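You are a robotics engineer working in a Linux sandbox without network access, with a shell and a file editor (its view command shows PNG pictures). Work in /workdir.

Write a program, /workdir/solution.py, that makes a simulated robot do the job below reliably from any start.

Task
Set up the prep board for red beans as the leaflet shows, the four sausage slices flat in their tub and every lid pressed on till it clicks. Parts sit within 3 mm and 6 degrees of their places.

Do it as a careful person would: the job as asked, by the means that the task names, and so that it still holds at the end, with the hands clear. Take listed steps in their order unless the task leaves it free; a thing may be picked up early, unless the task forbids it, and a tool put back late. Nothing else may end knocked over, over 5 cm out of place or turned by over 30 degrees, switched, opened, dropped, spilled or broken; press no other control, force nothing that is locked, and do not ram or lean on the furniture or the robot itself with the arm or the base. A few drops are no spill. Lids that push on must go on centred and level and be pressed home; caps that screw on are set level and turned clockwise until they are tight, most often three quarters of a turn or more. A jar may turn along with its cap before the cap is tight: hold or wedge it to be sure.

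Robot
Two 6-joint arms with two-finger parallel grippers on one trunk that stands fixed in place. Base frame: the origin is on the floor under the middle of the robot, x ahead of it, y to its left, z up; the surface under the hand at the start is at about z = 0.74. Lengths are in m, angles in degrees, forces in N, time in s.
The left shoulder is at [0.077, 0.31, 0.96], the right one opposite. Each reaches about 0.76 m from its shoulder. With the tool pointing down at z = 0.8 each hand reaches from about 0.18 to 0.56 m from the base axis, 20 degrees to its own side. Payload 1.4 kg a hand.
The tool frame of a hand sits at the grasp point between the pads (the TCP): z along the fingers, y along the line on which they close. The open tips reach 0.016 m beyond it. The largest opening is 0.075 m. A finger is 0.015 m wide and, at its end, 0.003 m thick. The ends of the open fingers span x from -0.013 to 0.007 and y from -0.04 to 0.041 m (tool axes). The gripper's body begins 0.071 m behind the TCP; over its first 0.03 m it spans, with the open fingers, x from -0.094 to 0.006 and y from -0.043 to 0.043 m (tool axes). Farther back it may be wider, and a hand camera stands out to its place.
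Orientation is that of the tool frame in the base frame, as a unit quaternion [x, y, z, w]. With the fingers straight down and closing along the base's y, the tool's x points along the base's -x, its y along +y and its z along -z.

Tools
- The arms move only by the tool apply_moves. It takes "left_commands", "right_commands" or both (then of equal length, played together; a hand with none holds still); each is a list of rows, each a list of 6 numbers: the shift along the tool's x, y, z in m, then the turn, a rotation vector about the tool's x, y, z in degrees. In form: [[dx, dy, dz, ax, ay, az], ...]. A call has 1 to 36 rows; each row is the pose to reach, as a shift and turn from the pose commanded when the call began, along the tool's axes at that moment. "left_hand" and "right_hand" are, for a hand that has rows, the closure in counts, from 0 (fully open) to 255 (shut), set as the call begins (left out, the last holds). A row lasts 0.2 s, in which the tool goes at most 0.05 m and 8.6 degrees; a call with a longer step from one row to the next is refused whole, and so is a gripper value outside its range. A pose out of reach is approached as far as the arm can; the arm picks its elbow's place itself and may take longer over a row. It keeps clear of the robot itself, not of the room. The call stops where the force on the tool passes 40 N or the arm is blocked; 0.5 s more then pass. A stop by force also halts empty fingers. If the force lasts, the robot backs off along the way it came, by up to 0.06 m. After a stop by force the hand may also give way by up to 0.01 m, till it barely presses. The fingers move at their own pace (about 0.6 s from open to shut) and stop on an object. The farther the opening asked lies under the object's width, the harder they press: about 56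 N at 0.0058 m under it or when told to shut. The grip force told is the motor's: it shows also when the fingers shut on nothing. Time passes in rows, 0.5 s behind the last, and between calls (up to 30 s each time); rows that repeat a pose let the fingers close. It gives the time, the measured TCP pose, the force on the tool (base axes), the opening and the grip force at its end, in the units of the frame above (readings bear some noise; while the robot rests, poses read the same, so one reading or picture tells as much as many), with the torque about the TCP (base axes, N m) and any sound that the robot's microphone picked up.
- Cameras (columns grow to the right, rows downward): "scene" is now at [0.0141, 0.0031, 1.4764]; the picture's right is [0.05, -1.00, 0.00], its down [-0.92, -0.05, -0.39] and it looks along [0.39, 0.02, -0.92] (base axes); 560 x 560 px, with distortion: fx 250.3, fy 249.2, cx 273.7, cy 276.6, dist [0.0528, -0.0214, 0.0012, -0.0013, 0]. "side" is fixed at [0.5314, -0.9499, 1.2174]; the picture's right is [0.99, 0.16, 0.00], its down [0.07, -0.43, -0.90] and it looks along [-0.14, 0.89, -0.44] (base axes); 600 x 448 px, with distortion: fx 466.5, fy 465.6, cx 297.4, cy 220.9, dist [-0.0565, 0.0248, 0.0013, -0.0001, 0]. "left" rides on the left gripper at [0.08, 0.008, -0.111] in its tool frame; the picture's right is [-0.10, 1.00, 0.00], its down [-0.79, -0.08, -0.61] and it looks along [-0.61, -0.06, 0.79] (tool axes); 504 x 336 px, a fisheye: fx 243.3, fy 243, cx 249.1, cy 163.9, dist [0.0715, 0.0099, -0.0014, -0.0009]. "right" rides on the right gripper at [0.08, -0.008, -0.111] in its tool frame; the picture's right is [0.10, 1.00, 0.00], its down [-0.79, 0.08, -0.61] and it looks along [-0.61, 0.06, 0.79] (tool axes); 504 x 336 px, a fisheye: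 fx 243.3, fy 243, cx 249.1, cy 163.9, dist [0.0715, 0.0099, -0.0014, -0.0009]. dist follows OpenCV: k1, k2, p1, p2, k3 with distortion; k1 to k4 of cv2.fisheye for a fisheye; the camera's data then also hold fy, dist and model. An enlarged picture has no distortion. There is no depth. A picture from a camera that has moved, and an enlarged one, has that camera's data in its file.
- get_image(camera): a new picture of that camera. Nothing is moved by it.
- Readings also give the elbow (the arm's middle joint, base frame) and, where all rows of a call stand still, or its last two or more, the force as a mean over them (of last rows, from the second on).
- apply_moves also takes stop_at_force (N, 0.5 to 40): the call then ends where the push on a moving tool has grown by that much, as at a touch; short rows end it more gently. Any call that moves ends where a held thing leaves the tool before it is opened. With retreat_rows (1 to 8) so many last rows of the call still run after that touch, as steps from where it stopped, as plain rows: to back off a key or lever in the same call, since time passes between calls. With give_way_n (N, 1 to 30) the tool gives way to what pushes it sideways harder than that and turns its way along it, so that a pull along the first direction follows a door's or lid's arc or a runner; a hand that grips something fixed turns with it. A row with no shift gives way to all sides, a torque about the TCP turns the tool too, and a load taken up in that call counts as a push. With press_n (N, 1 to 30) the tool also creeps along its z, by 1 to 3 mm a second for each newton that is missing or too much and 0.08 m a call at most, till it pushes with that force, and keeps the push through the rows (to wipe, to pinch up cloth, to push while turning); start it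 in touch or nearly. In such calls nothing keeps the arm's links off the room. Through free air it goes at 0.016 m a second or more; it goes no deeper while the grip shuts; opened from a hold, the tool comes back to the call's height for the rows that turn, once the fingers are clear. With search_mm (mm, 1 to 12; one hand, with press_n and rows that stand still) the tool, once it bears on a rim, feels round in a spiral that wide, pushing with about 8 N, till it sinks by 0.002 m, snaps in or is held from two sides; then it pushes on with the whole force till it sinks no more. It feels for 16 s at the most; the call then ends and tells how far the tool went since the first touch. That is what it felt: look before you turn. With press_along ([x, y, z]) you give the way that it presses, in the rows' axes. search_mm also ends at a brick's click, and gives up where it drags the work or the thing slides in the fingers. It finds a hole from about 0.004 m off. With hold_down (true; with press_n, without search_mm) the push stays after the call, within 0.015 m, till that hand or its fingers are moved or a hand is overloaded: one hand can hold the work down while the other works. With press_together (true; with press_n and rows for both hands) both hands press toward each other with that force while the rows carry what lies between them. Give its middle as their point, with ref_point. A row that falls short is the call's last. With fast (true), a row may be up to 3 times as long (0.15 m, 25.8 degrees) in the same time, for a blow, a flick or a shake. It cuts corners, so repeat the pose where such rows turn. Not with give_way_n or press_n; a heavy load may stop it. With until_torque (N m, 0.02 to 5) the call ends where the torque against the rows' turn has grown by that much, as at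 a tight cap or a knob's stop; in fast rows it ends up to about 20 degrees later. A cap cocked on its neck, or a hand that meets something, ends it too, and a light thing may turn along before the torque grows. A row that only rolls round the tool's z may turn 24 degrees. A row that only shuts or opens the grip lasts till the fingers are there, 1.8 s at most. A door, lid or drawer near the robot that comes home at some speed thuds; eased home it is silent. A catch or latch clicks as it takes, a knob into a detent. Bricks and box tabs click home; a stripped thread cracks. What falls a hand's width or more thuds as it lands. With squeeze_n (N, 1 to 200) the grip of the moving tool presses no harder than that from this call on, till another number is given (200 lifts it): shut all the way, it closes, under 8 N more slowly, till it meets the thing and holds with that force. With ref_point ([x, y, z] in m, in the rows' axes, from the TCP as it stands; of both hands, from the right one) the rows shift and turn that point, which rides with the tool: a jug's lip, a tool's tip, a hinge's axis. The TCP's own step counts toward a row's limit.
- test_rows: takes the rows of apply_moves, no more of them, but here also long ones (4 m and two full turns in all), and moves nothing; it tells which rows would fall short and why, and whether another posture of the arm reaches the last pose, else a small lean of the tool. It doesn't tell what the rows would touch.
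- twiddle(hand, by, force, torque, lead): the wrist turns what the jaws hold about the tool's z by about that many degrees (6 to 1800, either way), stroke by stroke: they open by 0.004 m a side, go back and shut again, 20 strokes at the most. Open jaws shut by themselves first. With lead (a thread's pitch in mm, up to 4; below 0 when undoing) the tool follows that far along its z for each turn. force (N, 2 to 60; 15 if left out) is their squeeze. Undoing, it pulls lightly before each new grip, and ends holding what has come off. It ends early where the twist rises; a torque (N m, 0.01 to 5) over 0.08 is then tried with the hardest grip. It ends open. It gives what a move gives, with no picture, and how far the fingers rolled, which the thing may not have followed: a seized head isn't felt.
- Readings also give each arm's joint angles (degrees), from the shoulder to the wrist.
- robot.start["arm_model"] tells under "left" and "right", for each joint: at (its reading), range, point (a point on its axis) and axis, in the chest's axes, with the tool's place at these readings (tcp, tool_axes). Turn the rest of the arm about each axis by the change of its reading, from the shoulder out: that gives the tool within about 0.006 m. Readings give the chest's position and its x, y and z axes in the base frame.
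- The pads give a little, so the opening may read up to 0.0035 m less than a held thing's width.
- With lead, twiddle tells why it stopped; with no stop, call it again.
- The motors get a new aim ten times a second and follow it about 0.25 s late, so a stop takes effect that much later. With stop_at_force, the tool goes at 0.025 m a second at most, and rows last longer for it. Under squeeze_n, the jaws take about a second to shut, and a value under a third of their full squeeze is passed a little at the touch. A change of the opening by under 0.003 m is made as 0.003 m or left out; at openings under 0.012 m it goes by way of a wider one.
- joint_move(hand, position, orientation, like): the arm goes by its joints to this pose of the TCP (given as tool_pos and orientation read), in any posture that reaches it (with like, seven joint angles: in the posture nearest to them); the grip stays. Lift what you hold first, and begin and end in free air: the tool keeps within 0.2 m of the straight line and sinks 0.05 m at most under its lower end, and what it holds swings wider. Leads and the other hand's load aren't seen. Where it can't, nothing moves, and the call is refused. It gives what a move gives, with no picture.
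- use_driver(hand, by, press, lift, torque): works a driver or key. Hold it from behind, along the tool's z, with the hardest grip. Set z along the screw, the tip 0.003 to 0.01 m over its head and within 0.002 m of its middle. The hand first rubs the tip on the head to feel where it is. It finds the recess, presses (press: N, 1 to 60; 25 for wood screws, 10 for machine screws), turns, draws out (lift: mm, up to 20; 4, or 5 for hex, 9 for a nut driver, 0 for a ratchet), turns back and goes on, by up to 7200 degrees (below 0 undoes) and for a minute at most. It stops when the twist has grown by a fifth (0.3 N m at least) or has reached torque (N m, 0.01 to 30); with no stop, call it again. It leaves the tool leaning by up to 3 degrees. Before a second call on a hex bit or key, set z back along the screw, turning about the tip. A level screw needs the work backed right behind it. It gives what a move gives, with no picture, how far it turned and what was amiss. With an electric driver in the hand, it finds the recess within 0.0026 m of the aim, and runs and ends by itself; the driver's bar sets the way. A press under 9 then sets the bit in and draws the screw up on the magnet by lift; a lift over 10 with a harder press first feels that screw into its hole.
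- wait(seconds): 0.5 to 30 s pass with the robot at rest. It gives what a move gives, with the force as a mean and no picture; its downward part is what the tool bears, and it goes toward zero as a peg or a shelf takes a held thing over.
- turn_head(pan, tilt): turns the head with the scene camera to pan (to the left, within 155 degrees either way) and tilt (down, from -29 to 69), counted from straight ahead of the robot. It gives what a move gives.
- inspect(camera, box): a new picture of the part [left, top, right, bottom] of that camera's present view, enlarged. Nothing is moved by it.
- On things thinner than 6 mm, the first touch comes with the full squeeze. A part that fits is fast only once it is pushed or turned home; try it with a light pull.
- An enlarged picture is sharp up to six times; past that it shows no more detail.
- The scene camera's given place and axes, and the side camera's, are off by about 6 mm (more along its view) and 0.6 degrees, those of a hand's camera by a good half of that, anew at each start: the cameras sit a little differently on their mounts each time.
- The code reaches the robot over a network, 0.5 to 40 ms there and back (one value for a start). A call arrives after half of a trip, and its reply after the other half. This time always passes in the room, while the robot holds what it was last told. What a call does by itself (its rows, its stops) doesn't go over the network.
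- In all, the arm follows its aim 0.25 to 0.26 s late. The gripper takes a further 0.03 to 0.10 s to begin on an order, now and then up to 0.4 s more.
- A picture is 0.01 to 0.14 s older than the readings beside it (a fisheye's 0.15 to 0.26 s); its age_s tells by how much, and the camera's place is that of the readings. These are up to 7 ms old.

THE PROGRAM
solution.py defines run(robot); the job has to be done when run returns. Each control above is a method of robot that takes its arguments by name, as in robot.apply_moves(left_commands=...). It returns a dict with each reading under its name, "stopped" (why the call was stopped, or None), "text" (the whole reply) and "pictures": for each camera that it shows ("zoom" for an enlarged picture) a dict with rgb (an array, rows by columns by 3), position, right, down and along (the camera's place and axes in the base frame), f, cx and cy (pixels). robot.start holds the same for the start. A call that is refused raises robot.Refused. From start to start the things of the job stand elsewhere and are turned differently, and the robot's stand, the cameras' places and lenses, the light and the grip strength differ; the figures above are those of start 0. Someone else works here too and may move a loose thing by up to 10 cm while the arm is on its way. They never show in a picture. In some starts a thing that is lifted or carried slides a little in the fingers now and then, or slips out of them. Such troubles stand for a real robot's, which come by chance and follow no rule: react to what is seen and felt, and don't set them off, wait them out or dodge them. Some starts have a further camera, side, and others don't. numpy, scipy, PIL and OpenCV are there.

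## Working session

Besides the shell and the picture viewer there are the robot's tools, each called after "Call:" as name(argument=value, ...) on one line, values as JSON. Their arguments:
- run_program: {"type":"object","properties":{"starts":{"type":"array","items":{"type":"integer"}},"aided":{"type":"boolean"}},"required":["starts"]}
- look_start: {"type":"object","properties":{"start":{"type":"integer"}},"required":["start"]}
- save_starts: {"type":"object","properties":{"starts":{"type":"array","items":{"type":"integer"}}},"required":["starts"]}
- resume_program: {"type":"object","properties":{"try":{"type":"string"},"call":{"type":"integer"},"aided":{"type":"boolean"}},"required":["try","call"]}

Start 0 reads:
time: 0.0
left_tool_pos: [0.2717, 0.447, 1.0136]
left_orientation: [-0.003, 1.0, 0.005, 0.001]
left_contact_force: [1.1, 0.6, -0.7]
left_ft_torque: [0.0, 0.02, 0.01]
left_width: 0.075
left_grip_force: 0.1
left_joint angles: [-29.6, 5.1, 0.0, 91.6, 82.9, 90.5, -29.4]
left_elbow: [0.098, 0.321, 1.223]
right_tool_pos: [0.3433, -0.1951, 0.9616]
right_orientation: [-0.003, 1.0, 0.004, 0.002]
right_contact_force: [-0.2, -0.2, 0.5]
right_ft_torque: [-0.02, 0.03, -0.02]
right_width: 0.075
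right_grip_force: 0.1
right_joint angles: [17.6, 15.5, 0.0, 91.1, 73.1, 89.6, 17.3]
right_elbow: [0.146, -0.273, 1.2142]
chest position: [-0.0, 0.0, 0.96]
chest axes: [[1.0, 0.0, 0.0], [0.0, 1.0, 0.0], [0.0, 0.0, 1.0]]
head pan, tilt: [2.9, 67.1]
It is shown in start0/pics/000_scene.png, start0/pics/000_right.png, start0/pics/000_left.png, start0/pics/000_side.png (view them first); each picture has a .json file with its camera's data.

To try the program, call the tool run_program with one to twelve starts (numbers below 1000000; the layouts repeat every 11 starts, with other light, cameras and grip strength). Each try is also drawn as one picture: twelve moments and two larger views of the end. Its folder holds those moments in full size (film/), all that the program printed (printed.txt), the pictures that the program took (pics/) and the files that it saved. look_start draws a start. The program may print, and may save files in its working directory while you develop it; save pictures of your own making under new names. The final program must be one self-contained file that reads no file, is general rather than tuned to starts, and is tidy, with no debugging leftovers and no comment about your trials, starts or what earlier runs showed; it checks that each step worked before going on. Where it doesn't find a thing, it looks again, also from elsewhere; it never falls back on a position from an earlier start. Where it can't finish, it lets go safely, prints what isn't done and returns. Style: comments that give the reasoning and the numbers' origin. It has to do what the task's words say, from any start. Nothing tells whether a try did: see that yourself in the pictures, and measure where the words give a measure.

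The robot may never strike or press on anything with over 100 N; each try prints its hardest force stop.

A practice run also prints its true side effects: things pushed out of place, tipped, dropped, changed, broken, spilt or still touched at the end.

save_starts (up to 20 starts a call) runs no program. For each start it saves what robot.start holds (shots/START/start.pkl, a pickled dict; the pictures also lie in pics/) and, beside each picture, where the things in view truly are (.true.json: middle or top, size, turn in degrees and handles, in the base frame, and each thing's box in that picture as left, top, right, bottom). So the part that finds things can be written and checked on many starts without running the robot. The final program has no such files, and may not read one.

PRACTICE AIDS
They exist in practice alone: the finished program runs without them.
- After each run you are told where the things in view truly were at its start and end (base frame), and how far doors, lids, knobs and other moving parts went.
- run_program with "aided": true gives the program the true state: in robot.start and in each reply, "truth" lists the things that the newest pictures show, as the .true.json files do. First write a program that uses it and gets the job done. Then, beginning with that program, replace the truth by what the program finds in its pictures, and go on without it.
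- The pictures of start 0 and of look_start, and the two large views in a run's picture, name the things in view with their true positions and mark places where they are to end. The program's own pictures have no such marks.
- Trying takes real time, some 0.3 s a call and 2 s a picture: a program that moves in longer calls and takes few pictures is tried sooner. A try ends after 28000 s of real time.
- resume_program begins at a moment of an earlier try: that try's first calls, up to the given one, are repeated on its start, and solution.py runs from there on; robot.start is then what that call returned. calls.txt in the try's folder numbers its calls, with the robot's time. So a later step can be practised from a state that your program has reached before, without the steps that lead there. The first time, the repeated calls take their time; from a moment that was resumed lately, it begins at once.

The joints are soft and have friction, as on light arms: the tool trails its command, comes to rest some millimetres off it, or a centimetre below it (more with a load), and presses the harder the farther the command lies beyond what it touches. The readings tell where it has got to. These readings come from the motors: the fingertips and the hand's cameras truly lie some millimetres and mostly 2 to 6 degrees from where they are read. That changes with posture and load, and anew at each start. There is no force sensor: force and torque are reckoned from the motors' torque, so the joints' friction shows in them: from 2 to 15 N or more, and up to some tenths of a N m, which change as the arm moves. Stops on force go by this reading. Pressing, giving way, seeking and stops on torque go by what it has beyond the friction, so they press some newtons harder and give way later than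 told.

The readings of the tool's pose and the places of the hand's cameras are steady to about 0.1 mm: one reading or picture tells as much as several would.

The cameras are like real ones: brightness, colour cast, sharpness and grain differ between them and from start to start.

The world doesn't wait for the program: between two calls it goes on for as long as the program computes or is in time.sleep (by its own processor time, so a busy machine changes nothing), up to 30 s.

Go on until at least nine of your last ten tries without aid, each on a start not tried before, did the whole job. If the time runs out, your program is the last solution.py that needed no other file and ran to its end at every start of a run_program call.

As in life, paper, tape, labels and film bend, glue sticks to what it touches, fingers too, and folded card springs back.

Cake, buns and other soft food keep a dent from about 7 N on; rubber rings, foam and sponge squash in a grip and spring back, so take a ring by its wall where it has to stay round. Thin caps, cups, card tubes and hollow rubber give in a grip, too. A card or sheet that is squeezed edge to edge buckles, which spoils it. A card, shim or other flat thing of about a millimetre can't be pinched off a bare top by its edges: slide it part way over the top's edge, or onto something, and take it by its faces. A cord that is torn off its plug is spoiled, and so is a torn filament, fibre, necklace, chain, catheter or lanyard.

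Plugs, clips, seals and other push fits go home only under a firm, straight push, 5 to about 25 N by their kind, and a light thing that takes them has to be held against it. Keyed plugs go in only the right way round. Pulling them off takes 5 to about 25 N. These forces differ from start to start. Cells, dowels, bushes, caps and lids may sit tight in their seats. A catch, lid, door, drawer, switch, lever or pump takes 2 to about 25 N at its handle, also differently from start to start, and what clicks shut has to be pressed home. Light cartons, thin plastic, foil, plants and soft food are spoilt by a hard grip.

```bash
cd /workdir && ls -laR . | head -50 && cat start0/pics/*.json | head -200
```

```text
.:
total 16
drwxr-xr-x  4 agent agent 4096 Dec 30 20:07 .
drwxr-xr-x 22 root  root  4096 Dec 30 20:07 ..
drwxr-xr-x  2 agent agent 4096 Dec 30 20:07 pics
drwxr-xr-x  3 agent agent 4096 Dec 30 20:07 start0

./pics:
total 8
drwxr-xr-x 2 agent agent 4096 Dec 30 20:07 .
drwxr-xr-x 4 agent agent 4096 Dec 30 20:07 ..

./start0:
total 12
drwxr-xr-x 3 agent agent 4096 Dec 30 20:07 .
drwxr-xr-x 4 agent agent 4096 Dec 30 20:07 ..
drwxr-xr-x 2 agent agent 4096 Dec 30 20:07 pics

./start0/pics:
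total 1372
drwxr-xr-x 2 agent agent   4096 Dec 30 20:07 .
drwxr-xr-x 3 agent agent   4096 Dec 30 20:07 ..
-rw-r--r-- 1 agent agent    275 Jan  1  1970 000_left.json
-rw-r--r-- 1 agent agent 262531 Jan  1  1970 000_left.png
-rw-r--r-- 1 agent agent    275 Jan  1  1970 000_right.json
-rw-r--r-- 1 agent agent 268596 Jan  1  1970 000_right.png
-rw-r--r-- 1 agent agent    277 Jan  1  1970 000_scene.json
-rw-r--r-- 1 agent agent 455469 Jan  1  1970 000_scene.png
-rw-r--r-- 1 agent agent    276 Jan  1  1970 000_side.json
-rw-r--r-- 1 agent agent 382579 Jan  1  1970 000_side.png
{"position": [0.1922, 0.4545, 1.1248], "right": [0.0932, 0.9956, 0.0115], "down": [0.7868, -0.0808, 0.612], "along": [0.6102, -0.0479, -0.7907], "f": 243.3, "cx": 249.1, "cy": 163.9, "fy": 243.0, "dist": [0.0715, 0.0099, -0.0014, -0.0009], "model": "fisheye", "age_s": 0.229}{"position": [0.2623, -0.2046, 1.0723], "right": [-0.1026, 0.9947, 0.0089], "down": [0.784, 0.0754, 0.6161], "along": [0.6122, 0.0703, -0.7876], "f": 243.3, "cx": 249.1, "cy": 163.9, "fy": 243.0, "dist": [0.0715, 0.0099, -0.0014, -0.0009], "model": "fisheye", "age_s": 0.253}{"position": [0.0141, 0.0031, 1.4764], "right": [0.0508, -0.9987, 0.0], "down": [-0.9203, -0.0468, -0.3884], "along": [0.3879, 0.0197, -0.9215], "f": 250.3, "cx": 273.7, "cy": 276.6, "fy": 249.2, "dist": [0.0528, -0.0214, 0.0012, -0.0013, 0], "model": "radial", "age_s": 0.097}{"position": [0.5314, -0.9499, 1.2174], "right": [0.9874, 0.1579, 0.0], "down": [0.0691, -0.4321, -0.8992], "along": [-0.142, 0.8879, -0.4376], "f": 466.5, "cx": 297.4, "cy": 220.9, "fy": 465.6, "dist": [-0.0565, 0.0248, 0.0013, -0.0001, 0], "model": "radial", "age_s": 0.119}
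```

View /workdir/start0/pics/000_scene.png

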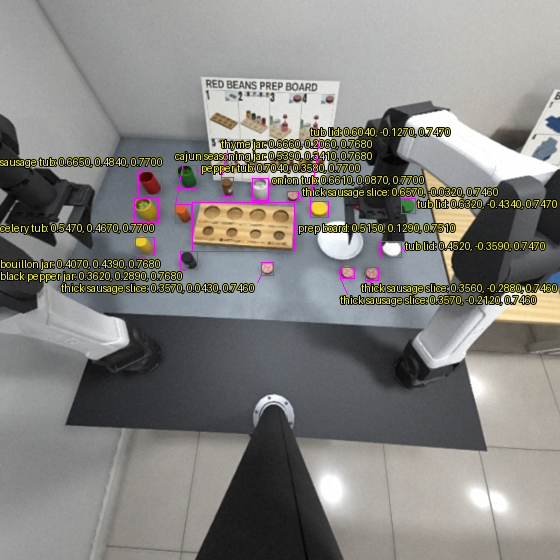

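View /workdir/start0/pics/000_right.png

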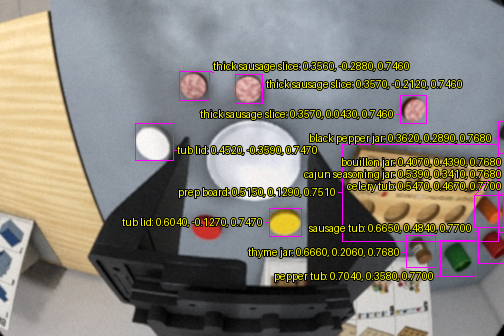

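View /workdir/start0/pics/000_left.png

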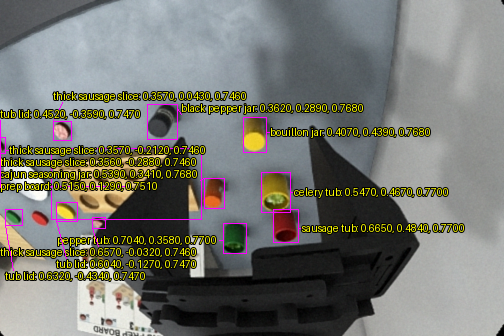

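View /workdir/start0/pics/000_side.png

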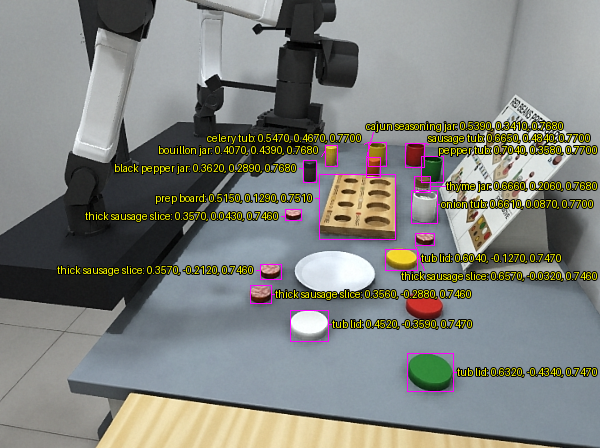

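Call:
save_starts(starts=[0,1,2,3,4,5,6,7,8,9,10,11,12,13,14,15,16,17,18,19])

```text
shots/0: start.pkl, pics/000_scene.true.json, pics/000_right.true.json, pics/000_left.true.json, pics/000_side.true.json
shots/1: start.pkl, pics/000_scene.true.json, pics/000_right.true.json, pics/000_left.true.json, pics/000_side.true.json
shots/2: start.pkl, pics/000_scene.true.json, pics/000_right.true.json, pics/000_left.true.json, pics/000_side.true.json
shots/3: start.pkl, pics/000_scene.true.json, pics/000_right.true.json, pics/000_left.true.json, pics/000_side.true.json
shots/4: start.pkl, pics/000_scene.true.json, pics/000_right.true.json, pics/000_left.true.json, pics/000_side.true.json
shots/5: start.pkl, pics/000_scene.true.json, pics/000_right.true.json, pics/000_left.true.json, pics/000_side.true.json
shots/6: start.pkl, pics/000_scene.true.json, pics/000_right.true.json, pics/000_left.true.json, pics/000_side.true.json
shots/7: start.pkl, pics/000_scene.true.json, pics/000_right.true.json, pics/000_left.true.json, pics/000_side.true.json
shots/8: start.pkl, pics/000_scene.true.json, pics/000_right.true.json, pics/000_left.true.json, pics/000_side.true.json
shots/9: start.pkl, pics/000_scene.true.json, pics/000_right.true.json, pics/000_left.true.json, pics/000_side.true.json
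shots/10: start.pkl, pics/000_scene.true.json, pics/000_right.true.json, pics/000_left.true.json, pics/000_side.true.json
shots/11: start.pkl, pics/000_scene.true.json, pics/000_right.true.json, pics/000_left.true.json, pics/000_side.true.json
shots/12: start.pkl, pics/000_scene.true.json, pics/000_right.true.json, pics/000_left.true.json, pics/000_side.true.json
shots/13: start.pkl, pics/000_scene.true.json, pics/000_right.true.json, pics/000_left.true.json, pics/000_side.true.json
shots/14: start.pkl, pics/000_scene.true.json, pics/000_right.true.json, pics/000_left.true.json, pics/000_side.true.json
shots/15: start.pkl, pics/000_scene.true.json, pics/000_right.true.json, pics/000_left.true.json, pics/000_side.true.json
shots/16: start.pkl, pics/000_scene.true.json, pics/000_right.true.json, pics/000_left.true.json, pics/000_side.true.json
shots/17: start.pkl, pics/000_scene.true.json, pics/000_right.true.json, pics/000_left.true.json, pics/000_side.true.json
shots/18: start.pkl, pics/000_scene.true.json, pics/000_right.true.json, pics/000_left.true.json, pics/000_side.true.json
shots/19: start.pkl, pics/000_scene.true.json, pics/000_right.true.json, pics/000_left.true.json, pics/000_side.true.json
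```

```bash
cd /workdir && nproc && free -g && python3 -c "import cv2, numpy, scipy, sys; print(cv2.__version__, numpy.__version__, scipy.__version__, sys.version)"; pip list 2>/dev/null | head -50
```

```text
2
               total        used        free      shared  buff/cache   available
Mem:               3           0           3           0           0           3
Swap:              0           0           0
4.12.0 2.3.5 1.16.1 3.13.15 (main, Aug  5 2026, 12:25:43) [GCC 15.3.0]
```

```bash
cd /workdir && ls -R shots/0 && cat shots/0/pics/000_scene.true.json && python3 -c "
import pickle,pprint
d=pickle.load(open('shots/0/start.pkl','rb'))
for k,v in d.items():
    if k=='pictures':
        for c,p in v.items(): print(c,{a:(b if a!='rgb' else b.shape) for a,b in p.items()})
    else: print(k,':',pprint.pformat(v,width=200))
"; python3 -m pip list 2>/dev/null; python3 -c "help('modules')" 2>/dev/null | tail -80; which gcc g++ cc clang
```

```text
shots/0:
pics
start.pkl

shots/0/pics:
000_left.json
000_left.png
000_left.true.json
000_right.json
000_right.png
000_right.true.json
000_scene.json
000_scene.png
000_scene.true.json
000_side.json
000_side.png
000_side.true.json
{"time_s": 0.0, "things": [{"name": "prep board", "centre": [0.515, 0.129, 0.751], "size": [0.33, 0.164, 0.022], "yaw": -91.0, "tilt": 0, "foot_top_z": [0.74, 0.762], "box": [192, 202, 294, 251]}, {"name": "celery tub", "centre": [0.547, 0.467, 0.77], "size": [0.054, 0.054, 0.06], "yaw": -88.0, "tilt": 0, "foot_top_z": [0.74, 0.8], "box": [134, 198, 158, 222]}, {"name": "pepper tub", "centre": [0.704, 0.358, 0.77], "size": [0.054, 0.054, 0.06], "yaw": -99.0, "tilt": 0, "foot_top_z": [0.74, 0.8], "box": [177, 165, 197, 188]}, {"name": "onion tub", "centre": [0.661, 0.087, 0.77], "size": [0.054, 0.054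, 0.06], "yaw": 171.0, "tilt": 0, "foot_top_z": [0.74, 0.8], "box": [252, 178, 268, 200]}, {"name": "sausage tub", "centre": [0.665, 0.484, 0.77], "size": [0.054, 0.054, 0.06], "yaw": 124.0, "tilt": 0, "foot_top_z": [0.74, 0.8], "box": [138, 171, 161, 195]}, {"name": "cajun seasoning jar", "centre": [0.539, 0.341, 0.768], "size": [0.036, 0.036, 0.056], "yaw": 148.0, "tilt": 0, "foot_top_z": [0.74, 0.796], "box": [175, 204, 191, 223]}, {"name": "black pepper jar", "centre": [0.362, 0.289, 0.768], "size": [0.036, 0.036, 0.056], "yaw": -154.0, "tilt": 0, "foot_top_z": [0.74, 0.796], "box": [180, 251, 197, 269]}, {"name": "bouillon jar", "centre": [0.407, 0.439, 0.768], "size": [0.036, 0.036, 0.056], "yaw": 152.0, "tilt": 0, "foot_top_z": [0.74, 0.796], "box": [135, 237, 154, 255]}, {"name": "thyme jar", "centre": [0.666, 0.206, 0.768], "size": [0.036, 0.036, 0.056], "yaw": 4.0, "tilt": 0, "foot_top_z": [0.74, 0.796], "box": [221, 177, 233, 196]}, {"name": "thick sausage slice", "centre": [0.356, -0.288, 0.746], "size": [0.038, 0.038, 0.012], "yaw": 159.0, "tilt": 0, "foot_top_z": [0.74, 0.752], "box": [365, 267, 378, 280]}, {"name": "thick sausage slice", "centre": [0.357, 0.043, 0.746], "size": [0.038, 0.038, 0.012], "yaw": 145.0, "tilt": 0, "foot_top_z": [0.74, 0.752], "box": [261, 262, 273, 275]}, {"name": "thick sausage slice", "centre": [0.657, -0.032, 0.746], "size": [0.038, 0.038, 0.012], "yaw": -80.0, "tilt": 0, "foot_top_z": [0.74, 0.752], "box": [287, 191, 298, 201]}, {"name": "thick sausage slice", "centre": [0.357, -0.212, 0.746], "size": [0.038, 0.038, 0.012], "yaw": -132.0, "tilt": 0, "foot_top_z": [0.74, 0.752], "box": [340, 267, 354, 278]}, {"name": "tub lid", "centre": [0.604, -0.127, 0.747], "size": [0.06, 0.06, 0.014], "yaw": -92.0, "tilt": 0, "foot_top_z":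 [0.74, 0.754], "box": [310, 201, 328, 217]}, {"name": "tub lid", "centre": [0.632, -0.434, 0.747], "size": [0.06, 0.06, 0.014], "yaw": 105.0, "tilt": 0, "foot_top_z": [0.74, 0.754], "box": [401, 198, 415, 213]}, {"name": "tub lid", "centre": [0.452, -0.359, 0.747], "size": [0.06, 0.06, 0.014], "yaw": -108.0, "tilt": 0, "foot_top_z": [0.74, 0.754], "box": [380, 241, 401, 257]}]}stopped : None
text : ('time: 0.0\n'
 'left_tool_pos: [0.2717, 0.447, 1.0136]\n'
 'left_orientation: [-0.003, 1.0, 0.005, 0.001]\n'
 'left_contact_force: [1.1, 0.6, -0.7]\n'
 'left_ft_torque: [0.0, 0.02, 0.01]\n'
 'left_width: 0.075\n'
 'left_grip_force: 0.1\n'
 'left_joint angles: [-29.6, 5.1, 0.0, 91.6, 82.9, 90.5, -29.4]\n'
 'left_elbow: [0.098, 0.321, 1.223]\n'
 'right_tool_pos: [0.3433, -0.1951, 0.9616]\n'
 'right_orientation: [-0.003, 1.0, 0.004, 0.002]\n'
 'right_contact_force: [-0.2, -0.2, 0.5]\n'
 'right_ft_torque: [-0.02, 0.03, -0.02]\n'
 'right_width: 0.075\n'
 'right_grip_force: 0.1\n'
 'right_joint angles: [17.6, 15.5, 0.0, 91.1, 73.1, 89.6, 17.3]\n'
 'right_elbow: [0.146, -0.273, 1.2142]\n'
 'chest position: [-0.0, 0.0, 0.96]\n'
 'chest axes: [[1.0, 0.0, 0.0], [0.0, 1.0, 0.0], [0.0, 0.0, 1.0]]\n'
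 'head pan, tilt: [2.9, 67.1]')
time : 0.0
left_tool_pos : [0.2717, 0.447, 1.0136]
left_orientation : [-0.003, 1.0, 0.005, 0.001]
left_contact_force : [1.1, 0.6, -0.7]
left_ft_torque : [0.0, 0.02, 0.01]
left_width : 0.075
left_grip_force : 0.1
left_joint angles : [-29.6, 5.1, 0.0, 91.6, 82.9, 90.5, -29.4]
left_elbow : [0.098, 0.321, 1.223]
right_tool_pos : [0.3433, -0.1951, 0.9616]
right_orientation : [-0.003, 1.0, 0.004, 0.002]
right_contact_force : [-0.2, -0.2, 0.5]
right_ft_torque : [-0.02, 0.03, -0.02]
right_width : 0.075
right_grip_force : 0.1
right_joint angles : [17.6, 15.5, 0.0, 91.1, 73.1, 89.6, 17.3]
right_elbow : [0.146, -0.273, 1.2142]
chest position : [-0.0, 0.0, 0.96]
chest axes : [[1.0, 0.0, 0.0], [0.0, 1.0, 0.0], [0.0, 0.0, 1.0]]
head pan, tilt : [2.9, 67.1]
scene {'position': array([0.0141, 0.0031, 1.4764]), 'right': array([ 0.0508, -0.9987,  0.    ]), 'down': array([-0.9203, -0.0468, -0.3884]), 'along': array([ 0.3879,  0.0197, -0.9215]), 'f': 250.3, 'cx': 273.7, 'cy': 276.6, 'fy': 249.2, 'dist': array([ 0.0528, -0.0214,  0.0012, -0.0013,  0.    ]), 'model': 'radial', 'age_s': 0.097, 'rgb': (560, 560, 3)}
right {'position': array([ 0.2623, -0.2046,  1.0723]), 'right': array([-0.1026,  0.9947,  0.0089]), 'down': array([0.784 , 0.0754, 0.6161]), 'along': array([ 0.6122,  0.0703, -0.7876]), 'f': 243.3, 'cx': 249.1, 'cy': 163.9, 'fy': 243.0, 'dist': array([ 0.0715,  0.0099, -0.0014, -0.0009]), 'model': 'fisheye', 'age_s': 0.253, 'rgb': (336, 504, 3)}
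left {'position': array([0.1922, 0.4545, 1.1248]), 'right': array([0.0932, 0.9956, 0.0115]), 'down': array([ 0.7868, -0.0808,  0.612 ]), 'along': array([ 0.6102, -0.0479, -0.7907]), 'f': 243.3, 'cx': 249.1, 'cy': 163.9, 'fy': 243.0, 'dist': array([ 0.0715,  0.0099, -0.0014, -0.0009]), 'model': 'fisheye', 'age_s': 0.229, 'rgb': (336, 504, 3)}
side {'position': array([ 0.5314, -0.9499,  1.2174]), 'right': array([0.9874, 0.1579, 0.    ]), 'down': array([ 0.0691, -0.4321, -0.8992]), 'along': array([-0.142 ,  0.8879, -0.4376]), 'f': 466.5, 'cx': 297.4, 'cy': 220.9, 'fy': 465.6, 'dist': array([-0.0565,  0.0248,  0.0013, -0.0001,  0.    ]), 'model': 'radial', 'age_s': 0.119, 'rgb': (448, 600, 3)}
arm_model : {'left': {'at': [-29.65, 5.06, 0.0, 91.63, 82.95, 90.53, -29.38],
          'axis': [[0.0, 0.0, -1.0], [-0.4947, 0.8691, 0.0], [0.0, 0.0, 0.0], [-0.4947, 0.8691, 0.0], [-0.4947, 0.8691, 0.0], [0.8691, 0.4947, 0.0062], [-0.0008, -0.0111, 0.9999]],
          'point': [[0.06, 0.3, -0.0409], [0.0774, 0.3099, 0.0], [0.0774, 0.3099, 0.0], [0.0976, 0.3214, 0.263], [0.3152, 0.4452, 0.294], [0.3499, 0.465, 0.2202], [0.3156, 0.4459, 0.1847]],
          'range': [[-148.0, 173.0], [-88.0, 118.0], [0.0, 0.0], [2.0, 175.0], [-88.0, 88.0], [2.0, 178.0], [-118.0, 118.0]],
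          'slides': [False, False, False, False, False, False, False],
          'tcp': [0.2717, 0.4471, 0.0537],
          'tool_axes': [[-1.0, -0.0047, -0.0009], [-0.0047, 0.9999, 0.0111], [0.0008, 0.0111, -0.9999]]},
 'right': {'at': [17.61, 15.47, 0.0, 91.09, 73.09, 89.58, 17.29],
           'axis': [[0.0, 0.0, 1.0], [-0.3025, 0.9532, 0.0], [0.0, 0.0, 0.0], [-0.3025, 0.9532, 0.0], [-0.3025, 0.9532, 0.0], [-0.9531, -0.3025, -0.006], [0.0035, 0.0088, -1.0]],
           'point': [[0.06, -0.3, -0.0409], [0.0791, -0.2939, 0.0], [0.0791, -0.2939, 0.0], [0.1462, -0.2726, 0.2544], [0.3863, -0.1964, 0.2421], [0.4244, -0.1844, 0.1683], [0.3869, -0.196, 0.1328]],
           'range': [[-148.0, 173.0], [-88.0, 118.0], [0.0, 0.0], [2.0, 175.0], [-88.0, 88.0], [2.0, 178.0], [-118.0, 118.0]],
           'slides': [False, False, False, False, False, False, False],
           'tcp': [0.3433, -0.1951, 0.0017],
           'tool_axes': [[-1.0, -0.0055, -0.0035], [-0.0055, 0.9999, 0.0088], [0.0035, 0.0088, -1.0]]}}
__future__          _string             fileinput           resource
__hello__           _strptime           fnmatch             rlcompleter
__phello__          _struct             fractions           robot_link
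_abc                _suggestions        fsspec              runpy
_aix_support        _symtable           ftplib              sched
_android_support    _sysconfig          functools           scipy
_apple_support      _sysconfigdata__linux_x86_64-linux-gnu gc                  secrets
_ast                _testbuffer         genericpath         select
_asyncio            _testcapi           getopt              selectors
_bisect             _testclinic         getpass             shelve
_blake2             _testclinic_limited gettext             shlex
_bz2                _testexternalinspection glfw                shutil
_codecs             _testimportmultiple glob                signal
_codecs_cn          _testinternalcapi   graphlib            site
_codecs_hk          _testlimitedcapi    grp                 smtplib
_codecs_iso2022     _testmultiphase     gzip                socket
_codecs_jp          _testsinglephase    hashlib             socketserver
_codecs_kr          _thread             heapq               sqlite3
_codecs_tw          _threading_local    hmac                sre_compile
_collections        _tokenize           html                sre_constants
_collections_abc    _tracemalloc        http                sre_parse
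_colorize           _typing             idlelib             ssl
_compat_pickle      _uuid               imaplib             stat
_compression        _warnings           importlib           statistics
_contextvars        _weakref            importlib_resources string
_csv                _weakrefset         inspect             stringprep
_ctypes             _xxtestfuzz         io                  struct
_ctypes_test        _zoneinfo           ipaddress           subprocess
_curses             abc                 itertools           symtable
_curses_panel       absl                json                sys
_datetime           antigravity         keyword             sysconfig
_dbm                argparse            linecache           syslog
_decimal            array               locale              tabnanny
_elementtree        ast                 logging             tarfile
_functools          asyncio             lzma                tempfile
_gdbm               atexit              mailbox             termios
_hashlib            base64              marshal             test
_heapq              bdb                 math                textwrap
_imp                binascii            mimetypes           this
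_interpchannels     bisect              mmap                threading
_interpqueues       builtins            modulefinder        time
_interpreters       bz2                 mujoco              timeit
_io                 cProfile            multiprocessing     tkinter
_ios_support        calendar            netrc               token
_json               cmath               ntpath              tokenize
_locale             cmd                 nturl2path          tomllib
_lsprof             code                numbers             trace
_lzma               codecs              numpy               traceback
_markupbase         codeop              opcode              tracemalloc
_md5                collections         operator            tty
_multibytecodec     colorsys            optparse            turtle
_multiprocessing    compileall          os                  turtledemo
_opcode             concurrent          pathlib             types
_opcode_metadata    configparser        pdb                 typing
_operator           contextlib          pickle              typing_extensions
_osx_support        contextvars         pickletools         unicodedata
_pickle             copy                pkgutil             unittest
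_posixshmem         copyreg             platform            urllib
_posixsubprocess    csv                 plistlib            uuid
_py_abc             ctypes              poplib              venv
_pydatetime         curses              posix               warnings
_pydecimal          cv2                 posixpath           wave
_pyio               dataclasses         pprint              weakref
_pylong             datetime            profile             webbrowser
_pyrepl             dbm                 pstats              wsgiref
_queue              decimal             pty                 xml
_random             difflib             pwd                 xmlrpc
_sha1               dis                 py_compile          xxlimited
_sha2               doctest             pyclbr              xxlimited_35
_sha3               email               pydoc               xxsubtype
_signal             encodings           pydoc_data          zipapp
_sitebuiltins       ensurepip           pyexpat             zipfile
_socket             enum                queue               zipimport
_sqlite3            errno               quopri              zipp
_sre                etils               random              zlib
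_ssl                faulthandler        re                  zoneinfo

Enter any module name to get more help.  Or, type "modules spam" to search
for modules whose name or summary contain the string "spam".
which: no gcc in (/usr/local/sbin:/usr/local/bin:/usr/sbin:/usr/bin:/sbin:/bin)
which: no g++ in (/usr/local/sbin:/usr/local/bin:/usr/sbin:/usr/bin:/sbin:/bin)
which: no cc in (/usr/local/sbin:/usr/local/bin:/usr/sbin:/usr/bin:/sbin:/bin)
which: no clang in (/usr/local/sbin:/usr/local/bin:/usr/sbin:/usr/bin:/sbin:/bin)
```

```bash
cd /workdir && cat > solution.py <<'EOF'
import numpy as np
from PIL import Image
def run(robot):
    def sv(r,name):
        for k,p in r['pictures'].items():
            print(name,k,{a:(b if a!='rgb' else b.shape) for a,b in p.items()})
            Image.fromarray(p['rgb']).save(f'{name}_{k}.png')
    sv(robot.inspect(camera='scene',box=[195,65,345,195]),'leaf')
    sv(robot.inspect(camera='scene',box=[195,70,275,140]),'leafa')
    sv(robot.inspect(camera='scene',box=[262,70,345,140]),'leafb')
    sv(robot.inspect(camera='scene',box=[195,125,275,195]),'leafc')
    sv(robot.inspect(camera='scene',box=[262,125,345,195]),'leafd')
    sv(robot.inspect(camera='scene',box=[185,170,305,280]),'board')
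    sv(robot.inspect(camera='scene',box=[120,160,220,275]),'tubs')
    sv(robot.inspect(camera='side',box=[280,130,470,260]),'sideb')
    sv(robot.inspect(camera='side',box=[240,240,470,400]),'sidel')
    r=robot.turn_head(pan=0,tilt=40)
    print(r['text'])
    sv(r,'turn')
    r=robot.get_image(camera='scene')
    sv(r,'turn2')
EOF
```

```text
(no output)
```

Call:
run_program(starts=[0])

```text
start 0: the program ran to its end; ended at 3 s after 11 calls; force stops 0; side effects: none; picture: runs/002_start0/film.png
truly, at the start (base frame, m): prep board middle [0.515, 0.129, 0.751], turned -91.0 degrees; celery tub middle [0.547, 0.467, 0.77], turned -88.0 degrees; pepper tub middle [0.704, 0.358, 0.77], turned -99.0 degrees; onion tub middle [0.661, 0.087, 0.77], turned 171.0 degrees; sausage tub middle [0.665, 0.484, 0.77], turned 124.0 degrees; cajun seasoning jar middle [0.539, 0.341, 0.768], turned 148.0 degrees; black pepper jar middle [0.362, 0.289, 0.768], turned -154.0 degrees; bouillon jar middle [0.407, 0.439, 0.768], turned 152.0 degrees; thyme jar middle [0.666, 0.206, 0.768], turned 4.0 degrees; thick sausage slice middle [0.356, -0.288, 0.746], turned 159.0 degrees; thick sausage slice middle [0.357, 0.043, 0.746], turned 145.0 degrees; thick sausage slice middle [0.657, -0.032, 0.746], turned -80.0 degrees; thick sausage slice middle [0.357, -0.212, 0.746], turned -132.0 degrees; tub lid middle [0.604, -0.127, 0.747], turned -92.0 degrees; tub lid middle [0.632, -0.434, 0.747], turned 105.0 degrees; tub lid middle [0.452, -0.359, 0.747], turned -108.0 degrees
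truly, at the end (base frame, m): prep board middle [0.515, 0.129, 0.751], turned -91.0 degrees; celery tub middle [0.547, 0.467, 0.77], turned -88.0 degrees; pepper tub middle [0.704, 0.358, 0.77], turned -99.0 degrees; onion tub middle [0.661, 0.087, 0.77], turned 171.0 degrees; sausage tub middle [0.665, 0.484, 0.77], turned 124.0 degrees; cajun seasoning jar middle [0.539, 0.341, 0.768], turned 148.0 degrees; black pepper jar middle [0.362, 0.289, 0.768], turned -154.0 degrees; bouillon jar middle [0.407, 0.439, 0.768], turned 152.0 degrees; thyme jar middle [0.666, 0.206, 0.768], turned 4.0 degrees; thick sausage slice middle [0.356, -0.288, 0.746], turned 159.0 degrees; thick sausage slice middle [0.357, 0.043, 0.746], turned 145.0 degrees; thick sausage slice middle [0.657, -0.032, 0.746], turned -80.0 degrees; thick sausage slice middle [0.357, -0.212, 0.746], turned -132.0 degrees; tub lid middle [0.604, -0.127, 0.747], turned -92.0 degrees; tub lid middle [0.632, -0.434, 0.747], turned 105.0 degrees; tub lid middle [0.452, -0.359, 0.747], turned -108.0 degrees
3, 'cx': 549.9, 'cy': 1096.8, 'age_s': 0.108, 'rgb': (560, 560, 3)}
leafd zoom {'position': array([0.0141, 0.0031, 1.4764]), 'right': array([ 0.0508, -0.9987,  0.    ]), 'down': array([-0.9203, -0.0468, -0.3884]), 'along': array([ 0.3879,  0.0197, -0.9215]), 'f': 1699.1, 'cx': 78.9, 'cy': 1065.9, 'age_s': 0.117, 'rgb': (560, 560, 3)}
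board zoom {'position': array([0.0141, 0.0031, 1.4764]), 'right': array([ 0.0508, -0.9987,  0.    ]), 'down': array([-0.9203, -0.0468, -0.3884]), 'along': array([ 0.3879,  0.0197, -0.9215]), 'f': 1174.5, 'cx': 412.9, 'cy': 521.2, 'age_s': 0.126, 'rgb': (560, 560, 3)}
tubs zoom {'position': array([0.0141, 0.0031, 1.4764]), 'right': array([ 0.0508, -0.9987,  0.    ]), 'down': array([-0.9203, -0.0468, -0.3884]), 'along': array([ 0.3879,  0.0197, -0.9215]), 'f': 1227.0, 'cx': 779.8, 'cy': 567.7, 'age_s': 0.111, 'rgb': (560, 560, 3)}
sideb zoom {'position': array([ 0.5314, -0.9499,  1.2174]), 'right': array([0.9874, 0.1579, 0.    ]), 'down': array([ 0.0691, -0.4321, -0.8992]), 'along': array([-0.142 ,  0.8879, -0.4376]), 'f': 1459.1, 'cx': 54.6, 'cy': 305.6, 'age_s': 0.118, 'rgb': (447, 600, 3)}
sidel zoom {'position': array([ 0.5314, -0.9499,  1.2174]), 'right': array([0.9874, 0.1579, 0.    ]), 'down': array([ 0.0691, -0.4321, -0.8992]), 'along': array([-0.142 ,  0.8879, -0.4376]), 'f': 1202.2, 'cx': 149.0, 'cy': -35.4, 'age_s': 0.121, 'rgb': (447, 600, 3)}
time: 3.2
left_tool_pos: [0.2718, 0.4471, 1.0135]
left_orientation: [-0.003, 1.0, 0.006, 0.0]
left_contact_force: [0.8, 0.2, 0.8]
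left_ft_torque: [0.0, 0.0, 0.01]
left_width: 0.075
left_grip_force: 0.1
left_joint angles: [-29.6, 5.1, 0.0, 91.6, 82.9, 90.5, -29.4]
left_elbow: [0.098, 0.321, 1.223]
right_tool_pos: [0.3434, -0.195, 0.9616]
right_orientation: [-0.003, 1.0, 0.004, 0.002]
right_contact_force: [-0.2, -0.3, 0.9]
right_ft_torque: [-0.01, 0.02, -0.01]
right_width: 0.075
right_grip_force: 0.1
right_joint angles: [17.6, 15.5, 0.0, 91.1, 73.1, 89.6, 17.3]
right_elbow: [0.146, -0.273, 1.2142]
chest position: [-0.0, 0.0, 0.96]
chest axes: [[1.0, 0.0, 0.0], [0.0, 1.0, 0.0], [0.0, 0.0, 1.0]]
head pan, tilt: [0.0, 39.9]
turn2 scene {'position': array([ 0.0435, -0.    ,  1.5127]), 'right': array([-1.e-04, -1.e+00,  0.e+00]), 'down': array([-0.642 ,  0.    , -0.7667]), 'along': array([ 0.7667,  0.    , -0.642 ]), 'f': 250.3, 'cx': 273.7, 'cy': 276.6, 'fy': 249.2, 'dist': array([ 0.0528, -0.0214,  0.0012, -0.0013,  0.    ]), 'model': 'radial', 'age_s': 0.112, 'rgb': (560, 560, 3)}
```

```bash
cd /workdir && ls -R runs | head -80; cat runs/002_start0/calls.txt
```

```text
runs:
002_start0

runs/002_start0:
board_zoom.png
calls.txt
film
film.png
leaf_zoom.png
leafa_zoom.png
leafb_zoom.png
leafc_zoom.png
leafd_zoom.png
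pics
printed.txt
sideb_zoom.png
sidel_zoom.png
solution.py
tubs_zoom.png
turn2_scene.png

runs/002_start0/film:
00_0s.png
01_0s.png
02_0s.png
03_3s.png
04_3s.png
05_3s.png
06_3s.png
07_3s.png
08_3s.png
09_3s.png
10_3s.png
11_3s.png

runs/002_start0/pics:
000_left.json
000_left.png
000_right.json
000_right.png
000_scene.json
000_scene.png
000_side.json
000_side.png
001_zoom.json
001_zoom.png
002_zoom.json
002_zoom.png
003_zoom.json
003_zoom.png
004_zoom.json
004_zoom.png
005_zoom.json
005_zoom.png
006_zoom.json
006_zoom.png
007_zoom.json
007_zoom.png
008_zoom.json
008_zoom.png
009_zoom.json
009_zoom.png
011_scene.json
011_scene.png
1 0.0 s inspect
2 0.2 s inspect
3 0.5 s inspect
4 0.7 s inspect
5 0.9 s inspect
6 1.1 s inspect
7 1.3 s inspect
8 1.5 s inspect
9 1.7 s inspect
10 3.2 s turn_head
11 3.2 s get_image
```

View /workdir/runs/002_start0/film.png

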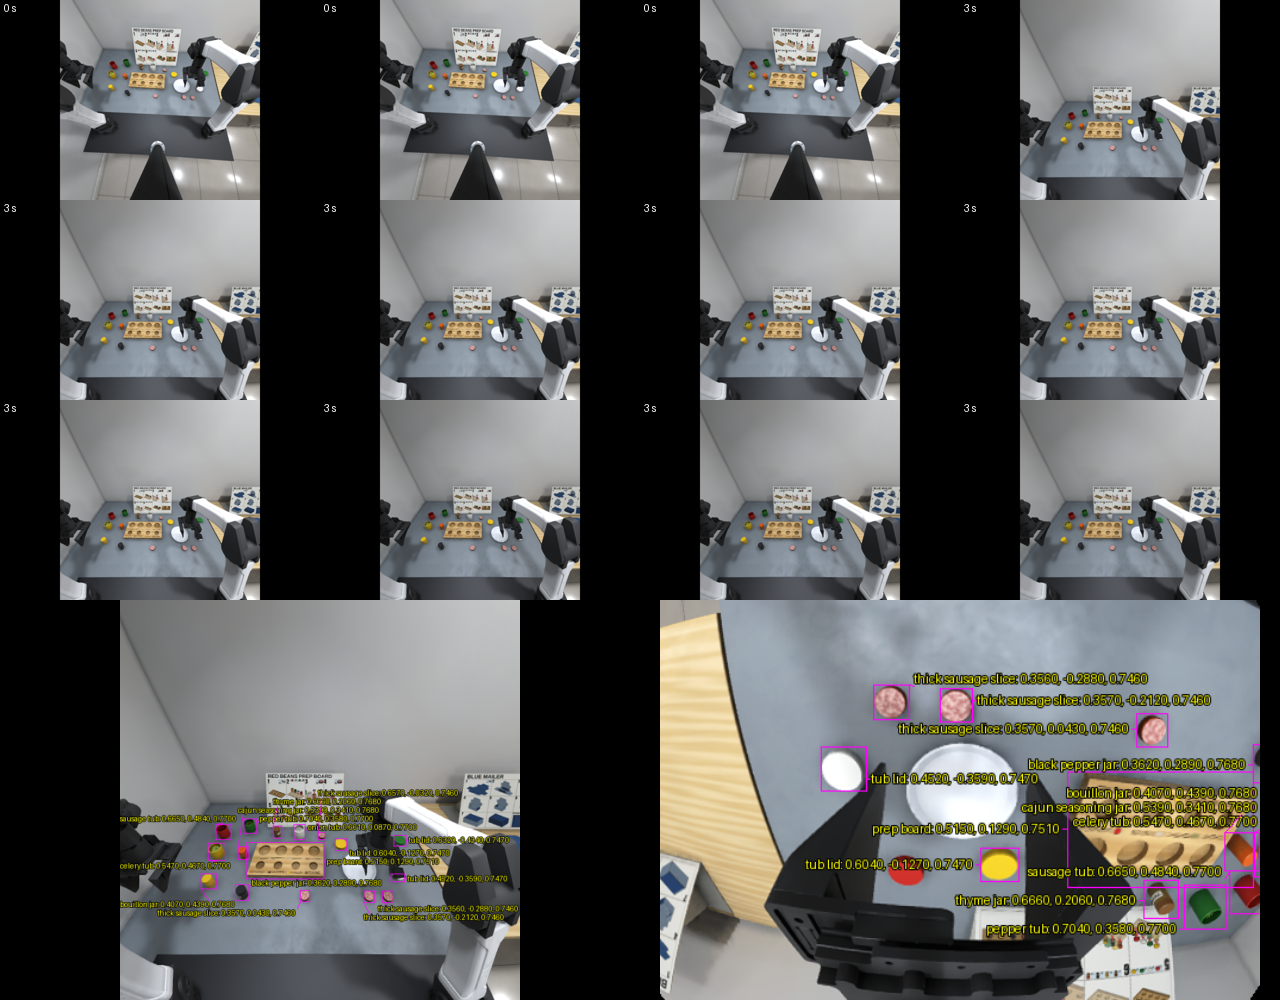

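```bash
cd /workdir/runs/002_start0 && python3 -c "
from PIL import Image
ims=[Image.open(f'leaf{x}_zoom.png') for x in 'abcd']
o=Image.new('RGB',(1120,1120))
for i,m in enumerate(ims): o.paste(m,((i%2)*560,(i//2)*560))
o.save('/workdir/pics/leaf4.png')
ims=[Image.open(f'{x}_zoom.png') for x in ['board','tubs','sideb','sidel']]
o=Image.new('RGB',(1200,1010))
for i,m in enumerate(ims): o.paste(m,((i%2)*600,(i//2)*560))
o.save('/workdir/pics/parts4.png')
"
```

```text
(no output)
```

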